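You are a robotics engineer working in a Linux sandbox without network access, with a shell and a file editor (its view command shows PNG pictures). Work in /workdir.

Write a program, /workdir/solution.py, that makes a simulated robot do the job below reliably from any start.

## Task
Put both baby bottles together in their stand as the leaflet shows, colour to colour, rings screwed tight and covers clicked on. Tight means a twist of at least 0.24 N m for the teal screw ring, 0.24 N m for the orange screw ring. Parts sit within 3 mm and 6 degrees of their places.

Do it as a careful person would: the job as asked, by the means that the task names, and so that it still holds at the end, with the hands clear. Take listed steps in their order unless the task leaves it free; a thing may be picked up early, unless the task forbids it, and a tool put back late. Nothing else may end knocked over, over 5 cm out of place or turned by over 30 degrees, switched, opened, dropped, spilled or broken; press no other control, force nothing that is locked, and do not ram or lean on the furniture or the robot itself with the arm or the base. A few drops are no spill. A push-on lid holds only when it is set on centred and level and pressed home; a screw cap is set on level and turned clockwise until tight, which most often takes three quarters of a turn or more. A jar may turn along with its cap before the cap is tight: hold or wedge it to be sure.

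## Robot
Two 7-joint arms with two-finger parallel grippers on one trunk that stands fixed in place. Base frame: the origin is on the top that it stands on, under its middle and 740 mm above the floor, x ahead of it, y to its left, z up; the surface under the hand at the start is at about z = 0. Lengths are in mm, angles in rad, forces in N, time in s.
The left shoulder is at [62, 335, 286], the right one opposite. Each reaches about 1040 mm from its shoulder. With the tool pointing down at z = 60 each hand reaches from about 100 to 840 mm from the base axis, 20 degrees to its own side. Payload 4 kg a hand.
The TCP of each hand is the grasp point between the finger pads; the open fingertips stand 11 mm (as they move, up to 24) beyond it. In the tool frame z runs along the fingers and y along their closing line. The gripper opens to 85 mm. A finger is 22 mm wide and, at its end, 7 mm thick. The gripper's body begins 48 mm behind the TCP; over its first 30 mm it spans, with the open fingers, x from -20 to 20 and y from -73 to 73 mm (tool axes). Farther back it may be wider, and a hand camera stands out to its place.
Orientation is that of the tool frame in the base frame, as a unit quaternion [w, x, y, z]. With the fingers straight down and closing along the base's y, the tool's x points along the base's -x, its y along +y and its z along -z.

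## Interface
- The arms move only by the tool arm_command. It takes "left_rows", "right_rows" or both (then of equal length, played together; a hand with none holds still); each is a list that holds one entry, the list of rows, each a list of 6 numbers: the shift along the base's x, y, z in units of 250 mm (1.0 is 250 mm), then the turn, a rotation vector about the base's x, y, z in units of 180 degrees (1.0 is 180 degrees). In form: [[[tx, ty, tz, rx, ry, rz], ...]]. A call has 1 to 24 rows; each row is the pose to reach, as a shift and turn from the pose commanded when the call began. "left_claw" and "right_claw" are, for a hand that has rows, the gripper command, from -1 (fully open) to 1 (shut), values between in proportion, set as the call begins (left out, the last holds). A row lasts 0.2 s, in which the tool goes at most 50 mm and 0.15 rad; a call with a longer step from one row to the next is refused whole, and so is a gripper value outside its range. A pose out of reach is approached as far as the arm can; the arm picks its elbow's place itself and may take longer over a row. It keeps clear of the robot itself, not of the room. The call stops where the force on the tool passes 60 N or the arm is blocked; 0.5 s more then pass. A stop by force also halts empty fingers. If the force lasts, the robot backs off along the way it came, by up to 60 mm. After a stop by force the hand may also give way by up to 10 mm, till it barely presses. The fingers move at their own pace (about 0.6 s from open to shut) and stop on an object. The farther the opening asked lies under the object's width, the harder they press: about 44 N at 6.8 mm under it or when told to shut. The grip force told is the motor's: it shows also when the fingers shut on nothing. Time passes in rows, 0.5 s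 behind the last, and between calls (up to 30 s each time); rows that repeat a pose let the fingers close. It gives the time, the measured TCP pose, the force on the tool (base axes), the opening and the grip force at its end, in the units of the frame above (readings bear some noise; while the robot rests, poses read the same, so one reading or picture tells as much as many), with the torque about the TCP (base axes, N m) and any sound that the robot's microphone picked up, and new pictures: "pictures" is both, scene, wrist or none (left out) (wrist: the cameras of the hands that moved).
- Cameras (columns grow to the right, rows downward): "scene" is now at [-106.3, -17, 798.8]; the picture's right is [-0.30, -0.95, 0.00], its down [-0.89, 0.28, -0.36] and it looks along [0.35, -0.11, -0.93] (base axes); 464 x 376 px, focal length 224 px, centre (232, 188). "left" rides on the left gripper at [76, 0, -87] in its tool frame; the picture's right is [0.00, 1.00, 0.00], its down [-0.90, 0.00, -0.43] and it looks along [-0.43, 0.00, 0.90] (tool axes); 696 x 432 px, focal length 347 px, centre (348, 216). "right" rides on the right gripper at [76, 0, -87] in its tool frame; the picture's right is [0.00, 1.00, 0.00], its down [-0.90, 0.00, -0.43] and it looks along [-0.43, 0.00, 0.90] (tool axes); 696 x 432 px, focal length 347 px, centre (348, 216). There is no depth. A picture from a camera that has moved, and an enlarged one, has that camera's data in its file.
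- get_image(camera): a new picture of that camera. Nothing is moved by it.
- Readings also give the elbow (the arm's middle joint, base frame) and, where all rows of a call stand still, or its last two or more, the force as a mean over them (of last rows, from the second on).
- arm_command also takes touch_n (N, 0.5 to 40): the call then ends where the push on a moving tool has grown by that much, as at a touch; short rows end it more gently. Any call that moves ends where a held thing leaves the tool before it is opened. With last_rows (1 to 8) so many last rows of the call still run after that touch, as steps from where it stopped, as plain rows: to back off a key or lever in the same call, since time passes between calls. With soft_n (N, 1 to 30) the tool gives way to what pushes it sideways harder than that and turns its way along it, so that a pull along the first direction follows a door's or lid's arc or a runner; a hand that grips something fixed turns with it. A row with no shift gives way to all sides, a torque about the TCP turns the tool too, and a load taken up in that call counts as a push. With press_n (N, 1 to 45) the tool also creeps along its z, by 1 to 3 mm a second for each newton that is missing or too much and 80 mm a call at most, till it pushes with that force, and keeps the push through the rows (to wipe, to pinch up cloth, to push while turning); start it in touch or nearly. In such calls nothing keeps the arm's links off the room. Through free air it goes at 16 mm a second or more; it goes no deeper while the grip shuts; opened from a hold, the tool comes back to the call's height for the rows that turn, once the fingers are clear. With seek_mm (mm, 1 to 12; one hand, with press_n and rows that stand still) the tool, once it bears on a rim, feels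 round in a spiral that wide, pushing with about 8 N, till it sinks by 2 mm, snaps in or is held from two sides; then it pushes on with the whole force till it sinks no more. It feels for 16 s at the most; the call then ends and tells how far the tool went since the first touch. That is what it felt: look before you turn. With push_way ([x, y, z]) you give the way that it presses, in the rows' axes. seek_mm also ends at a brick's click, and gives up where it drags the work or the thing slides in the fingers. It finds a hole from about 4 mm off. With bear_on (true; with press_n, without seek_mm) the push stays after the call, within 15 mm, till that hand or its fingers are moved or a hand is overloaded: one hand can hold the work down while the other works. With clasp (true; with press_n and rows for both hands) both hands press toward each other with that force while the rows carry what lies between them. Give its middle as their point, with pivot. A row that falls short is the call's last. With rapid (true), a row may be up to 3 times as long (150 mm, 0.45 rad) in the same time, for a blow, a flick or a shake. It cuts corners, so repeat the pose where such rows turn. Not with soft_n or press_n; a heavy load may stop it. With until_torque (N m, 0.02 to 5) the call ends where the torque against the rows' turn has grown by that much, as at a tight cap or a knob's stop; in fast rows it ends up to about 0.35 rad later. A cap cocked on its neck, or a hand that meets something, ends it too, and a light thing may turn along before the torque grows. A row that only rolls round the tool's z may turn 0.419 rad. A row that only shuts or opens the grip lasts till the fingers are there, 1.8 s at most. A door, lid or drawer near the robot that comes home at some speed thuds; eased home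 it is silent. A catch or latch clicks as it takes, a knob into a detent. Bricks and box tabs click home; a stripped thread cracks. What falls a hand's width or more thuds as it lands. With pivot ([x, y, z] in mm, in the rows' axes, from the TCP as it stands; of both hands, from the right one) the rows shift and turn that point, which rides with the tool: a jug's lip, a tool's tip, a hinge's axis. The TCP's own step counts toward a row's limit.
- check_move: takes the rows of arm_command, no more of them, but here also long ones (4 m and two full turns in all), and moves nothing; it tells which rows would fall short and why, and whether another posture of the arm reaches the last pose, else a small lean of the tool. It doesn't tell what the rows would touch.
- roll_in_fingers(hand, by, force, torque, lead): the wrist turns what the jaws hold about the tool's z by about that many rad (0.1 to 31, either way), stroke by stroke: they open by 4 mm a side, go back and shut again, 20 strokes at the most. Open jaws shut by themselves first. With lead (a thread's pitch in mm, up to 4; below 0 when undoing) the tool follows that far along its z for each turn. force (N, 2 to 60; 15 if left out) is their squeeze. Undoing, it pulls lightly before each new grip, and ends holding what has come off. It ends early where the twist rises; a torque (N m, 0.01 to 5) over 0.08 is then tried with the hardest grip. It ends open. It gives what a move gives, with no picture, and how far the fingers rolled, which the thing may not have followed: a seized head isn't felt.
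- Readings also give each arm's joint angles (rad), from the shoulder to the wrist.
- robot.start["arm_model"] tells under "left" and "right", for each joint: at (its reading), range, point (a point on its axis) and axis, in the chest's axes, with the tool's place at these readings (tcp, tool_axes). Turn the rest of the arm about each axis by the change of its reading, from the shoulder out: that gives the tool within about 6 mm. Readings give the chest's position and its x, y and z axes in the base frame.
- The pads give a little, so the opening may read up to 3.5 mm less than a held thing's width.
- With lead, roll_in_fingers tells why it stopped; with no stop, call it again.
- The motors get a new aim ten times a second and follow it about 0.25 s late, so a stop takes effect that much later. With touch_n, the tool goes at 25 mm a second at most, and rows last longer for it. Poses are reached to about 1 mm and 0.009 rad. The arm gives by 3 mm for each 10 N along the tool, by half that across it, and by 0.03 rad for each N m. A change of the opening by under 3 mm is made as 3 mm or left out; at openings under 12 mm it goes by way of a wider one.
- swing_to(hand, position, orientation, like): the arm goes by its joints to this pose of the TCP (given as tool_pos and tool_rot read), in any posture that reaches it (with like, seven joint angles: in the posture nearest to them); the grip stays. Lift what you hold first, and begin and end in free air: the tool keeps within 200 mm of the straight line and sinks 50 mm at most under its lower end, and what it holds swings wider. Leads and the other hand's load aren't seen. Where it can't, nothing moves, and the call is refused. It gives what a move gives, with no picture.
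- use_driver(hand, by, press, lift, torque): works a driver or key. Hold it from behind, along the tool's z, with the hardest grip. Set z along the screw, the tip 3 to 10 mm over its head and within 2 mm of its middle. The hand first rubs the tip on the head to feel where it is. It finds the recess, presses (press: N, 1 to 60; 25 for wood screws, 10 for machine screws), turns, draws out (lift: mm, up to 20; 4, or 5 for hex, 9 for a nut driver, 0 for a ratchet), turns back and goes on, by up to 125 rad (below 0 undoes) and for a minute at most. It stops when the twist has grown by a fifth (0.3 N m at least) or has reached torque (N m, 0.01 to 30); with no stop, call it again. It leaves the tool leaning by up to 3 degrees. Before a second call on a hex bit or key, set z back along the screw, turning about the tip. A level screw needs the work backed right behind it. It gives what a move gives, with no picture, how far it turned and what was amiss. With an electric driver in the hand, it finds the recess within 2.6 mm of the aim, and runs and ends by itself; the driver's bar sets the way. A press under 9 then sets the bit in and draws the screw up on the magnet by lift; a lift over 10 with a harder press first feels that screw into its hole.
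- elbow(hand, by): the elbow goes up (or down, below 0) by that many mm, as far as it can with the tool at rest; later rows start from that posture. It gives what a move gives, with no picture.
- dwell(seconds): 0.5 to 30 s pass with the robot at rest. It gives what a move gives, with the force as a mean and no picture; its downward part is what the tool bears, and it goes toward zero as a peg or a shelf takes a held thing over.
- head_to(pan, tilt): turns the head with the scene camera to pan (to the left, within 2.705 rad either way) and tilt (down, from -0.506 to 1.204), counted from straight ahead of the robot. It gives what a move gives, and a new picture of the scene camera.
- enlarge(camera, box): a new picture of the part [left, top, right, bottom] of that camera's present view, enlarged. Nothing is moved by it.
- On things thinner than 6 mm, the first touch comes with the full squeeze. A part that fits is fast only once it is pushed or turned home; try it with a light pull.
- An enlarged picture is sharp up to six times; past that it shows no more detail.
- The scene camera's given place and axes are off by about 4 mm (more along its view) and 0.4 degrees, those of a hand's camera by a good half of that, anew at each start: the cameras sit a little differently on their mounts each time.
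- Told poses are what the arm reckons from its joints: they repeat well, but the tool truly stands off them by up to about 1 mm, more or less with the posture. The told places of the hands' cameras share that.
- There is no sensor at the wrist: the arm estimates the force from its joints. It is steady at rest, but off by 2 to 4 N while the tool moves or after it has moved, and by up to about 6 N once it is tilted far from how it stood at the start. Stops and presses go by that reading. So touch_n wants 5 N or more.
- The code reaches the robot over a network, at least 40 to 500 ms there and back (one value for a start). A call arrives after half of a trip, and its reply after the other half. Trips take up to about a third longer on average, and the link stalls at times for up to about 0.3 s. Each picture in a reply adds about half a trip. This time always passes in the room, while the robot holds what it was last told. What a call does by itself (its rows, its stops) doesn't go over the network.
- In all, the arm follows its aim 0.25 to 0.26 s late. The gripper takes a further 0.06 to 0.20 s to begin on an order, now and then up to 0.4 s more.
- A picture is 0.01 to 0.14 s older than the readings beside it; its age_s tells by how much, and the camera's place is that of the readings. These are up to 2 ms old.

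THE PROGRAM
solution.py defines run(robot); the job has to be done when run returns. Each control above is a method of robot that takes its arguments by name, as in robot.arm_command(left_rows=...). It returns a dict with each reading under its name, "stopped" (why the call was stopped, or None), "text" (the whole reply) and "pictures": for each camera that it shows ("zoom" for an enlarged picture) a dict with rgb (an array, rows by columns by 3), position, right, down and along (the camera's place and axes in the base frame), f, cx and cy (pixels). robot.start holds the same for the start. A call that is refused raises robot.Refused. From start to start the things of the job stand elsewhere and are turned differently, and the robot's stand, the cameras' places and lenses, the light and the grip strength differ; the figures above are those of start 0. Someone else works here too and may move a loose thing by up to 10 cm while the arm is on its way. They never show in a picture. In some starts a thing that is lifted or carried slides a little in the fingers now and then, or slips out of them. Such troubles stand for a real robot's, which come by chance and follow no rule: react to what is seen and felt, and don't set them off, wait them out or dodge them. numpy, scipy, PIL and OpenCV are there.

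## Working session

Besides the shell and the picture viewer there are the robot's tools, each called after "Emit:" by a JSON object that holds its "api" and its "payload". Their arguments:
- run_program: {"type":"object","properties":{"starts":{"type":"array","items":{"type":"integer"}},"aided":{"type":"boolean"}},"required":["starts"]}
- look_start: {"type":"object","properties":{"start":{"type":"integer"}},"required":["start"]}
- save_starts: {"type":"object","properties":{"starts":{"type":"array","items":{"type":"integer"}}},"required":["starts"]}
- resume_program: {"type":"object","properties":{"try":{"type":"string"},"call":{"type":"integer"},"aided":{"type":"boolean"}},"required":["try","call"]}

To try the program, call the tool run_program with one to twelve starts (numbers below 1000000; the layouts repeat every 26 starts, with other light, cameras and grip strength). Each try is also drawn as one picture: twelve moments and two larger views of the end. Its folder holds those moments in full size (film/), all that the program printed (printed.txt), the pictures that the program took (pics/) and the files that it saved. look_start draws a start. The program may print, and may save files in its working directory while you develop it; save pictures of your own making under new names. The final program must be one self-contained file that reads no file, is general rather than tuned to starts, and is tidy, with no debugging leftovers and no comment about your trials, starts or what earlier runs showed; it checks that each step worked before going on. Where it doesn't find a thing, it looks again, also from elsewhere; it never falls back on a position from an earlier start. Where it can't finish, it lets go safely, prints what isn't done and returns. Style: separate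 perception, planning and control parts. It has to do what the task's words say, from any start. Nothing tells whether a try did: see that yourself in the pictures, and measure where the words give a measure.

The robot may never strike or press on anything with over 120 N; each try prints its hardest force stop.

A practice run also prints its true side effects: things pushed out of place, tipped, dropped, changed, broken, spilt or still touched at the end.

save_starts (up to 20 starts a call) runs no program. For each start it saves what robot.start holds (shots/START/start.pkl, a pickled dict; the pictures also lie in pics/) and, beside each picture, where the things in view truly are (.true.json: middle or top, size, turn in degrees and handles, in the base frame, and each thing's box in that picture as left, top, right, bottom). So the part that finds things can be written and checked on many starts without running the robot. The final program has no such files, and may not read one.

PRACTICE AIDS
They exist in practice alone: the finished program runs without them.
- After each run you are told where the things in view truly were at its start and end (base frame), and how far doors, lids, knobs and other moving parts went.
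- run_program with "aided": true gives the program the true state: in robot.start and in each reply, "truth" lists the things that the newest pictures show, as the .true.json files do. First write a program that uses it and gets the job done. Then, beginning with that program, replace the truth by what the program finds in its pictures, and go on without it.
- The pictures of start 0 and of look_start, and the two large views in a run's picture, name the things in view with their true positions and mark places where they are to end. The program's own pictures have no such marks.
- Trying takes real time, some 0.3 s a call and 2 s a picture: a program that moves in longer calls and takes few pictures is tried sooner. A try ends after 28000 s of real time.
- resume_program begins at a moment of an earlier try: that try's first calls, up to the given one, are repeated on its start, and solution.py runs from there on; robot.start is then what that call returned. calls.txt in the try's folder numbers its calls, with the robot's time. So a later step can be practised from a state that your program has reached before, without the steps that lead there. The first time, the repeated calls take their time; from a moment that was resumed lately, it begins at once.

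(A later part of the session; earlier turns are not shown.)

```bash
cd /workdir; ls; ls runs | tail -20; cat runs/026_start3/printed.txt | head -80; cat runs/026_start3/calls.txt | head -80; wc -l src/*.py dev/debug.py
```

```text
dev
pics
runs
shots
solution.py
src
start0
view
021_start1
022_start10
023_start3
023_start8
024_start20
024_start3
024_start8
025_start52
025_start53
025_start54
025_start55
025_start56
025_start57
025_start58
025_start59
025_start60
025_start61
025_start62
025_start63
026_start3
     cand teal bottle [ 488. -330.] True 0.89 1.00 c0.4 m0.99
     cand orange bottle [ 602. -183.] True 0.76 1.00 c0.4 m0.86
     cand orange bottle [ 602. -183.] True 0.76 1.00 c0.4 m0.86
     cand teal bottle [ 488. -330.] True 0.89 1.00 c0.4 m0.99
     cand vent [ 716. -264.] True 1.00 1.00 c0.2 m1.00
     cand vent [357. -92.] True 1.00 1.00 c0.1 m1.00
     cand vent [357. -91.] True 1.00 1.00 c0.1 m1.00
     cand teat [ 832. -121.] True 1.00 1.00 c0.3 m1.00
     cand teat [ 310. -193.] True 1.00 1.00 c0.3 m1.00
     cand teal ring [ 499. -208.] True 1.00 1.00 c0.3 m1.00
     cand orange ring [1014. -183.] True 0.94 1.00 c0.2 m0.94
     cand teal cover [ 499. -208.] True 0.70 1.00 c1.5 m0.55
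     cand teal cover [450.  21.] True 0.97 1.00 c0.2 m0.97
     cand orange cover [605.  38.] True 0.66 1.00 c0.5 m0.66
     cand holder [974. -38.] True 1.00 1.00 c0.7 m1.00
     cand holder [245. -35.] True 1.00 1.00 c0.6 m1.00
     cand holder [ 555. -367.] True 0.57 1.00 c1.0 m0.53
     cand holder [ 682. -203.] True 0.58 1.00 c1.0 m0.55
     cand stand [625. -69.] True 0.80 1.00 c0.2 m0.80
     v1 calibrate:l@22
     v2 calibrate:l@29
  [36] calibrate left teal ring [ 4.9146e+02 -1.9422e+02  1.2000e-01 -1.7000e+00 -1.5500e+00] [-0.11 -0.02 -0.    0.04  0.11  0.24  0.07 -0.09 -0.24] [(np.float64(1.0), np.float64(1.0)), (np.float64(1.0), np.float64(1.0)), (np.float64(0.97), np.float64(1.0))]
     v3 calibrate:l@36 (teal ring,(1.0),(1.0),17.0) (vent,(0.99),(0.88),22.7) (teal bottle,(0.87),(1.0),19.3) (teal cover,(0.91),(0.36),14.2) (orange bottle,(0.89),(1.0),18.0) (stand,(0.63),(0.55),16.2) (orange cover,(1.0),(0.26),14.9)
     v4 calibrate:r@45
     v5 calibrate:r@52
  [58] calibrate right teal ring [ 4.9245e+02 -1.9524e+02  1.6300e+00 -4.0000e-01 -5.8500e+00] [-0.06  0.04  0.44 -0.   -0.08 -0.21  0.06  0.03 -0.23] [(np.float64(1.0), np.float64(1.0)), (np.float64(0.94), np.float64(1.0)), (np.float64(1.0), np.float64(1.0))]
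     v6 calibrate:r@58 (teat,(1.0),(0.45),23.3) (teal ring,(0.98),(1.0),2.4) (vent,(0.96),(0.36),3.0) (teal bottle,(0.9),(0.43),2.7) (orange bottle,(0.74),(0.49),0.8) (ends,(1.03)) (stand,(0.52),(0.73),2.9)
     v7 look_at:r@62 (vent,(1.0),(0.36),10.2) (teat,(1.0),(1.0),11.2) (teal ring,(0.91),(1.0),1.4) (teal bottle,(0.42),(0.21),23.3) (teal cover,(0.95),(1.0),2.8) (orange bottle,(0.7),(1.0),4.6) (ends,(-0.67)) (stand,(0.96),(1.0),3.8) (orange cover,(0.83),(1.0),2.4)
     v8 take:r@68 (teat,(1.0),(1.0),2.0) (teal ring,(1.0),(1.0),1.7) (teal bottle,(0.85),(1.0),6.4) (teal cover,(0.97),(0.81),2.0) (orange bottle,(0.82),(0.58),1.4) (stand,(0.89),(0.22),4.6)
     v9 take:r@69 (teat,(1.0),(0.39),0.2) (teal ring,(1.0),(1.0),0.3) (teal bottle,(0.82),(1.0),0.3) (orange bottle,(0.87),(0.3),2.3)
     v10 take:r@78 (held teal bottle,False,(0.87),(0.89),(0.72),0.5,3.0)
     v11 mount:r@83 (held teal bottle,True,(0.62),(0.73),(0.74),0.3,25.7) (ends,(-0.66)) (stand,(0.87),(0.77),0.4)
     v12 mount:r@85 (held teal bottle,False,(0.8),(0.81),(0.74),0.3,1.3) (ends,(-0.76)) (stand,(0.69),(0.48),0.8)
     v13 mount:r@89 (held teal bottle,False,(0.78),(0.8),(0.74),0.3,0.9) (ends,(-0.69)) (stand,(0.68),(0.46),0.1)
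Traceback (most recent call last):
  File "solution.py", line 1513, in attempt
    action(*arguments)
    ~~~~~~^^^^^^^^^^^^
  File "solution.py", line 1532, in step
    part = self.bring(kind, well, part)
  File "solution.py", line 1688, in bring
    if direct and self.mount(hand, well):
                  ~~~~~~~~~~^^^^^^^^^^^^
  File "solution.py", line 1767, in mount
    raise Trouble(f"the {part} does not sit right")
<run_path>.Trouble: the teal bottle does not sit right

During handling of the above exception, another exception occurred:

Traceback (most recent call last):
  File "solution.py", line 1942, in run
    Job(robot).run()
    ~~~~~~~~~~~~~~^^
  File "solution.py", line 1499, in run
    self.assemble()
    ~~~~~~~~~~~~~^^
  File "solution.py", line 1523, in assemble
    if not self.attempt(self.step, *steps[0]):
           ~~~~~~~~~~~~^^^^^^^^^^^^^^^^^^^^^^
  File "solution.py", line 1516, in attempt
    self.report(trouble)
    ~~~~~~~~~~~^^^^^^^^^
  File "solution.py", line 1969, in report
    def report(self,text): _flush(); _report(self,text)
                           ~~~~~~^^
  File "solution.py", line 1947, in _flush
    if SEEN: print('     v%d'%(NV[0]-1),' '.join(str(x).replace('np.float64','').replace('np.float32','').replace('np.True_','T').replace('np.False_','F').replace("'",'').replace(', ',',').replace('None,','') for x in SEEN if len(x)!=5 or x[3]>0.2)); SEEN.clear()
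                                        ~~~~~~~~^^^^^^^^^^^^^^^^^^^^^^^^^^^^^^^^^^^^^^^^^^^^^^^^^^^^^^^^^^^^^^^^^^^^^^^^^^^^^^^^^^^^^^^^^^^^^^^^^^^^^^^^^^^^^^^^^^^^^^^^^^^^^^^^^^^^^^^^^^^^^^^^^^^^^^^^^^^^^^^^^^^^^^^^^^^^^^^^^^^^^^^^^^^^^^^^^^^^^^^^
  File "solution.py", line 1947, in <genexpr>
    if SEEN: print('     v%d'%(NV[0]-1),' '.join(str(x).replace('np.float64','').replace('np.float32','').replace('np.True_','T').replace('np.False_','F').replace("'",'').replace(', ',',').replace('None,','') for x in SEEN if len(x)!=5 or x[3]>0.2)); SEEN.clear()
                                                                                                                                                                                                                                               ^^^^^^^^
TypeError: '>' not supported between instances of 'list' and 'float'
1 2.2 s swing_to
2 3.9 s swing_to
3 6.4 s swing_to
4 8.8 s swing_to
5 8.9 s get_image
6 9.4 s enlarge
7 9.5 s enlarge
8 9.6 s enlarge
9 9.7 s enlarge
10 9.8 s enlarge
11 9.9 s enlarge
12 20.0 s swing_to
13 22.4 s swing_to
14 22.5 s get_image
15 29.1 s swing_to
16 29.1 s get_image
17 35.7 s swing_to
18 35.8 s get_image
19 38.8 s swing_to
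20 41.0 s swing_to
21 43.0 s swing_to
22 44.9 s swing_to
23 45.0 s get_image
24 51.6 s swing_to
25 51.7 s get_image
26 58.2 s swing_to
27 58.3 s get_image
28 61.9 s swing_to
29 61.9 s get_image
30 64.6 s arm_command
31 67.8 s swing_to
32 67.9 s get_image
33 69.3 s arm_command
34 69.4 s get_image
35 71.8 s arm_command
36 72.8 s arm_command
37 74.4 s arm_command
38 75.5 s arm_command
39 77.9 s arm_command
40 77.9 s get_image
41 80.9 s swing_to
42 83.0 s swing_to
43 83.1 s get_image
44 85.2 s arm_command
45 85.2 s get_image
46 86.4 s arm_command
47 87.4 s arm_command
48 89.0 s arm_command
49 89.0 s get_image
50 90.3 s arm_command
51 91.3 s arm_command
52 93.0 s arm_command
53 94.4 s arm_command
54 95.6 s arm_command
55 96.9 s arm_command
56 97.0 s get_image
57 98.3 s arm_command
   105 src/a_geometry.py
   177 src/b_shapes.py
   472 src/c_perception.py
   587 src/d_planning.py
   133 src/e_control.py
   468 src/f_job.py
    28 dev/debug.py
  1970 total
```

```bash
cd /workdir; cat src/a_geometry.py src/b_shapes.py; cat dev/debug.py dev/build.sh
```

```text
"""Puts two baby bottles together in their stand.

The file has five parts: geometry and the shapes of the things, perception, planning, control, and the job.
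Lengths are in mm, angles in rad, forces in N. A pose is a 4 x 4 matrix.
"""
import itertools
from contextlib import contextmanager
from dataclasses import dataclass, replace

import cv2
import numpy as np
from scipy import ndimage
from scipy.spatial.transform import Rotation

# ======================================================================================================================
# Geometry
# ======================================================================================================================

X, Y, Z = np.eye(3)
ORIGIN = np.zeros(3)


def unit(v):
    v = np.asarray(v, float)
    return v / np.maximum(np.linalg.norm(v, axis=-1, keepdims=True), 1e-12)


def rot_about(axis, angle):
    """Rotation matrices about one unit axis, for an angle or an array of angles."""
    x, y, z = axis
    k = np.array([[0, -z, y], [z, 0, -x], [-y, x, 0.0]])
    angle = np.asarray(angle, float)[..., None, None]
    return np.eye(3) + np.sin(angle) * k + (1 - np.cos(angle)) * (k @ k)


def rot_between(a, b):
    """The least rotation that takes one direction into another."""
    cross = np.cross(a, b)
    return rot_about(unit(cross), np.arctan2(np.linalg.norm(cross), a @ b))


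def frame(pos=ORIGIN, rot=np.eye(3)):
    pos, rot = np.asarray(pos, float), np.asarray(rot, float)
    pose = np.zeros(np.broadcast_shapes(pos.shape[:-1], rot.shape[:-2]) + (4, 4))
    pose[..., :3, :3], pose[..., :3, 3], pose[..., 3, 3] = rot, pos, 1
    return pose


def turn(axis, angle):
    return frame(ORIGIN, rot_about(axis, angle))


def moved(pose, shift):
    return frame(pose[..., :3, 3] + shift, pose[..., :3, :3])


def backed(tool, distance):
    """A tool pose drawn back along its fingers."""
    return moved(tool, -distance * tool[..., :3, 2])


def apply(pose, points):
    return points @ np.swapaxes(pose[..., :3, :3], -1, -2) + pose[..., None, :3, 3]


def along(pos, axis):
    """The pose with z along the axis and y level."""
    axis = unit(axis)
    side = unit(np.cross(Z, axis)) if abs(axis[2]) < 0.99999 else Y
    side = unit(side - axis * (side @ axis))
    return frame(pos, np.c_[np.cross(side, axis), side, axis])


def tilt_of(pose):
    return float(np.arccos(np.clip(pose[2, 2], -1, 1)))


def distance(a, b):
    return float(np.linalg.norm(a[:3, 3] - b[:3, 3]))


def circle(radius, height, x=0.0, y=0.0, count=48):
    angle = np.linspace(0, 2 * np.pi, count, endpoint=False)
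    return np.c_[x + radius * np.cos(angle), y + radius * np.sin(angle), np.full(count, float(height))]


def lathe(*profile, x=0.0):
    """Points of a convex body of revolution, from pairs of radius and height."""
    return np.concatenate([circle(radius, height, x) for radius, height in profile])


def box(xs, ys, zs):
    return np.array([(x, y, z) for x in xs for y in ys for z in zs], float)


DIRECTIONS = np.concatenate([circle(np.cos(e), np.sin(e), count=16) for e in np.radians([-68, -45, -20, 0, 20, 45, 68])]
                            + [[Z, -Z]])


def sleeve(centres, radii):
    """Convex pieces, each the hull of two balls that follow one another."""
    balls = np.array(centres)[:, None] + np.array(radii)[:, None, None] * DIRECTIONS
    return list(np.concatenate([balls[1:], balls[:-1]], axis=1))


# ======================================================================================================================
# The things. Each is a union of convex pieces, with its origin in the middle of its lower end and z along its axis.
# ======================================================================================================================

COLOURS = ("teal", "orange")
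WELLS = {"teal": -48.0, "orange": 48.0}  # along the stand's x, which points to its rounder end
ORDER = ("bottle", "vent", "teat", "ring", "cover")

TABLE = (1300, 830)
PLATE = np.concatenate([circle(r, h, x, y) for h in (0, 6) for r, x, s in ((20, -70, 22), (40, 50, 2)) for y in (s, -s)])
SHAPES = {
    "table": [box((-1, 1), (-1, 1), (0,)) * (*TABLE, 0) / 2],
    "stand": [PLATE] + [lathe((32.5, 6), (32.5, 34), x=x) for x in WELLS.values()],
    "bottle": [lathe((23, 0), (25.5, 3), (26.7, 12), (26.7, 78), (26, 84.5), (20, 90.3)), lathe((20.2, 90.3), (20.2, 106.3))],
    "vent": [lathe((3.5, 0.6), (3.5, 70)), lathe((3.5, 70), (14.5, 85.5), (16, 88.5), (16, 91.5)),
             lathe((19.2, 91.5), (19.2, 94)), lathe((8.5, 94), (8.5, 103), (7, 106))],
    "teat": [lathe((19.2, 0), (19.2, 2.5)), lathe((14.8, 2.5), (14.8, 8.5), (13, 14.5), (6, 20)),
             lathe((5.2, 20), (5.7, 31), (5.3, 33.3), (3, 35.7))],
    "ring": [lathe((26.3, 0), (26.2, 8.5)), lathe((23.9, 8.5), (23.9, 18.4), (22, 20.4))],
    "cover": [lathe((26.4, 0), (26, 15), (25.4, 25), (24.1, 30), (20, 40.8), (13.7, 45.2), (4, 47))],
    "holder": [lathe((30, 0), (30, 5)), lathe((8, 5), (8, 66))],
    "leaflet": [np.r_[box((-210, 210), (-96, 96), (0,)), box((-210, 210), (38,), (265,))]],
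}


@dataclass(frozen=True)
class Fitting:
    """How a kind of part is gripped and where it goes."""
    seat: float  # height of its origin above the table when it is set on
    entry: float  # how far it is lowered into or over what lies under it
    grip_at: float  # height on the part of the lowest point of the fingers
    width: float  # its width there
    squeeze: float  # the opening asked to hold it
    leans: tuple  # angles between the fingers and its axis, the best first
    depth: float = 5  # how far inside the pads' edges its axis runs


UPRIGHT_LEANS = (0, 0.3, -0.3, 0.6, -0.6, 0.8, 0.95, 1.1)
FITTINGS = {
    "bottle": Fitting(7, 28, 91.5, 40.4, 35, UPRIGHT_LEANS),
    "vent": Fitting(21, 94, 79.5, 38.4, 33, (-0.7, -0.9, -0.5, -1.1, 1.2, 1.4, -0.3), 10),
    "teat": Fitting(115, 13, 3.5, 29.6, 21, UPRIGHT_LEANS),
    "ring": Fitting(106, 46, 1.5, 53, 47, UPRIGHT_LEANS),
    "cover": Fitting(109.5, 43, 2.5, 53.4, 48.5, UPRIGHT_LEANS),
    "holder": Fitting(0, 0, 30, 16, 11, UPRIGHT_LEANS),
}
RESTS = {  # the tilts at which a kind of thing lies still, the usual one first
    "bottle": (0, 1.57), "vent": (1.4,), "teat": (0, 1.97), "ring": (0, 1.75, np.pi), "cover": (0, 1.62, np.pi),
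    "stand": (0,), "holder": (0,),
}
RING_TIGHT = 100.4  # height of a ring that is screwed home
RING_LEDGE = 8.5
RIM = 113.3  # height of a bottle's rim in the stand


@dataclass(eq=False)
class Thing:
    kind: str
    pose: np.ndarray
    colour: str = None
    well: str = None  # the colour of the well in which it is mounted
    done: bool = False  # whether it is mounted for good
    home: np.ndarray = None  # where it stood before it was slid aside

    def pieces(self):
        return [apply(self.pose, piece) for piece in SHAPES[self.kind]]

    def middle(self):
        return apply(self.pose, np.concatenate(SHAPES[self.kind]).mean(axis=0)[None])[0]

    def __str__(self):
        return f"{self.colour} {self.kind}" if self.colour else self.kind


def resting(kind, pose):
    """The nearest pose in which a thing lies still on the table, with its middle over the same place."""
    tilt = min(RESTS[kind], key=lambda rest: abs(rest - tilt_of(pose)))
    axis = (turn(Z, np.arctan2(pose[1, 2], pose[0, 2])) @ turn(Y, tilt))[:3, 2]
    thing = Thing(kind, frame(ORIGIN, rot_between(pose[:3, 2], axis) @ pose[:3, :3]))
    x, y, _ = Thing(kind, pose).middle() - thing.middle()
    return moved(thing.pose, (x, y, -np.concatenate(thing.pieces())[:, 2].min()))


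class World:
    """What is known of the table: its things, and its edges that may have a wall."""

    def __init__(self):
        self.table, self.things = None, []
        self.edges = []  # (outward normal, offset, may have a wall)
        self.upset = False  # whether anything may have been tipped over
        self.lost = [Thing(kind, frame(500 * X), None if kind in ("vent", "teat", "holder") else colour)
                     for kind in FITTINGS for colour in COLOURS] + [Thing("stand", frame(500 * X))]

    def all(self, kind):
        return [thing for thing in self.things if thing.kind == kind]

    def loose(self, kind, colour):
        return [thing for thing in self.all(kind) if not thing.well and thing.colour in (None, colour)]

    def mounted(self, well):
        """What a well holds, from the bottle up."""
        return sorted((thing for thing in self.things if well and thing.well == well), key=lambda thing: ORDER.index(thing.kind))

    def missing(self):
        return [thing for thing in self.lost if thing.kind != "holder" and not thing.well]

    def open_steps(self):
        done = {(thing.kind, thing.well) for thing in self.things + self.lost if thing.done}
        return [(kind, well) for kind in ORDER for well in COLOURS if (kind, well) not in done]

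    def lose(self, thing):
        """Notes that a thing is not where it was. The stand takes along what it holds."""
        gone = [thing] + [other for other in self.things if other.well and thing.kind == "stand"]
        self.things, self.lost = [other for other in self.things if other not in gone], self.lost + gone
        thing.well, thing.done = None, False

    def regain(self, thing, pose):
        back = [other for other in self.lost if other is thing or (other.well and thing.kind == "stand")]
        self.things, self.lost = self.things + back, [other for other in self.lost if other not in back]
        self.move(thing, pose @ turn(Z, np.pi * (thing.kind == "stand" and pose[:3, 0] @ thing.pose[:3, 0] < 0)))

    def move(self, thing, pose):
        for other in self.things:
            if other.well and thing.kind == "stand":
                other.pose = pose @ np.linalg.inv(thing.pose) @ other.pose
        thing.pose = pose

    def move_stack(self, well, place):
        """Stands what a well holds at a place, and keeps the stand under it."""
        for thing in self.mounted(well):
            thing.pose = frame([*place[:2], thing.pose[2, 3]], thing.pose[:3, :3])
        if all(map(self.mounted, COLOURS)):
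            teal, orange = (self.mounted(colour)[0].pose[:3, 3] * (1, 1, 0) for colour in COLOURS)
            self.all("stand")[0].pose = frame((teal + orange) / 2, rot_about(Z, np.arctan2(*(orange - teal)[1::-1])))

    def seat(self, kind, well):
        """The pose at which a part is set on."""
        stack = self.mounted(well)
        if stack:
            x, y = stack[0].pose[:2, 3]
        else:
            x, y, _ = apply(self.all("stand")[0].pose, WELLS[well] * X[None])[0]
        return frame([x, y, FITTINGS[kind].seat])


def finger_tip(width):
    """How far the fingertips stand beyond the TCP."""
    return 24.3 - 57.15 * (1 - np.sqrt(1 - (width / 114.3 - 0.1) ** 2))


def gripper_pieces(width):
    """The hand in the tool frame, as groups of balls (x, y, z, radius)."""
    tip, half = finger_tip(width), width / 2
    crank = 0.58 - np.arcsin((half - 5.7) / 57.15)
    pivot = np.array([half + 7.5, tip - 44.5])
    heel, knuckle = pivot + (18, -6.5), np.array([30.6 + 31.7 * np.cos(crank), -83.5 + 31.7 * np.sin(crank)])
    pad = [(x, half + y, tip - z, r) for x in (-7, 7) for y, z, r in ((3.6, 4, 3.6), (4, 13, 4), (5, 23, 5), (6, 33, 6))]
    links = [(x, *(a + t * (b - a)), 9) for x in (-6, 6)
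             for a, b, steps in ((heel, knuckle, (0, 0.5, 1)), (pivot, np.array([13.2, -77.5]), (0, 0.4))) for t in steps]
    body = [(0, 16, -68, 20), (0, -16, -68, 20), (0, 0, -105, 39), (0, 0, -140, 40), (0, 0, -195, 46), (0, 0, -250, 48),
            (-42, 0, -90, 16), (-42, 0, -114, 16), (81, 0, -99, 25), (60, 20, -146, 29), (60, -20, -146, 29)]
    mirror = np.array([1, -1, 1, 1])
    return [np.array(pad), pad * mirror, np.array(links), links * mirror, np.array(body, float)]


def finger_pieces(width):
    """Convex pieces in the tool frame that cover the fingers."""
    tip, half = finger_tip(width), width / 2
    pads = [box((-11, 11), (side * half, side * (half + 6.5)), (tip - 37.5, tip)) for side in (1, -1)]
    backs = [box((-8, 8), (side * (half + 6.5), side * (half + 13)), (tip - 45, tip - 9)) for side in (1, -1)]
    links = [balls[:, None, :3] + 13 * DIRECTIONS[::3] for balls in gripper_pieces(width)[2:4]]
    return pads + backs + [link.reshape(-1, 3) for link in links]


MAST_PIECES = sleeve([(0, 0, 0), (10, 0, 100), (-85, 0, 440)], [55, 60, 28])


import pickle,inspect
LOG=[];SEEN=[];JOB=None;NV=[0]
def DEBUG(*a): print('  [%.0f]'%JOB.link.readings['clock'],*a)
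def _flush():
    if SEEN: print('     v%d'%(NV[0]-1),' '.join(str(x).replace('np.float64','').replace('np.float32','').replace('np.True_','T').replace('np.False_','F').replace("'",'').replace(', ',',').replace('None,','') for x in SEEN if len(x)!=5 or x[3]>0.2)); SEEN.clear()
    for t,m,u,c,me in LOG:
        if me>0.5: print('     cand',t,t.middle()[:2].round(),u,'%.2f %.2f c%.1f m%.2f'%(m.score,m.shown,c,me))
    LOG.clear()
def _save(pic,**k):
    _flush()
    d={a:b for a,b in pic.items() if a!='rgb'}; d['png']=cv2.imencode('.png',pic['rgb'])[1]; d.update(k); d['truth']=JOB.link.readings.get('truth')
    d['things']=[(t.kind,t.colour,t.well,t.pose) for t in JOB.world.things]; d['lost']=[(t.kind,t.colour,t.well,t.pose) for t in JOB.world.lost]
    d['clock']=JOB.link.readings['clock']; d['Q']={s:h.joints for s,h in JOB.hands.items()}; d['table']=JOB.world.table and JOB.world.table.pose; d['upset']=JOB.world.upset
    pickle.dump(d,open('view%03d.pkl'%NV[0],'wb')); NV[0]+=1
_look,_mosaic,_init,_report=Job.look,mosaic,Job.__init__,Job.report
def look(self,hand):
    real=self.link.picture; st=inspect.stack(); where=st[1].function if st[1].function not in('check_stand','attempt') else st[2].function
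    def picture(cam):
        p=real(cam); _save(p,side=hand.side,tool=hand.pose,width=hand.width,load=hand.load and (hand.load.kind,hand.load.colour),hold=hand.hold,where=where,corr=self.eyes.corrections[hand.side]); SEEN.append('%s:%s@%.0f'%(where,hand.side[0],self.link.readings['clock'])); return p
    self.link.picture=picture
    try: return _look(self,hand)
    finally: self.link.picture=real
def mosaic(tiles):
    m=_mosaic(tiles); _save(m,where='mosaic'); return m
def init(self,robot):
    global JOB; JOB=self; _init(self,robot); pickle.dump({k:v for k,v in robot.start.items() if k!='pictures'},open('start.pkl','wb'))
def report(self,text): _flush(); _report(self,text)
Job.look,Job.__init__,Job.report=look,init,report
cd /workdir; cat src/[a-f]_*.py dev/debug.py > solution.py; python -m pyflakes solution.py 2>/dev/null; python -c "import solution"
```

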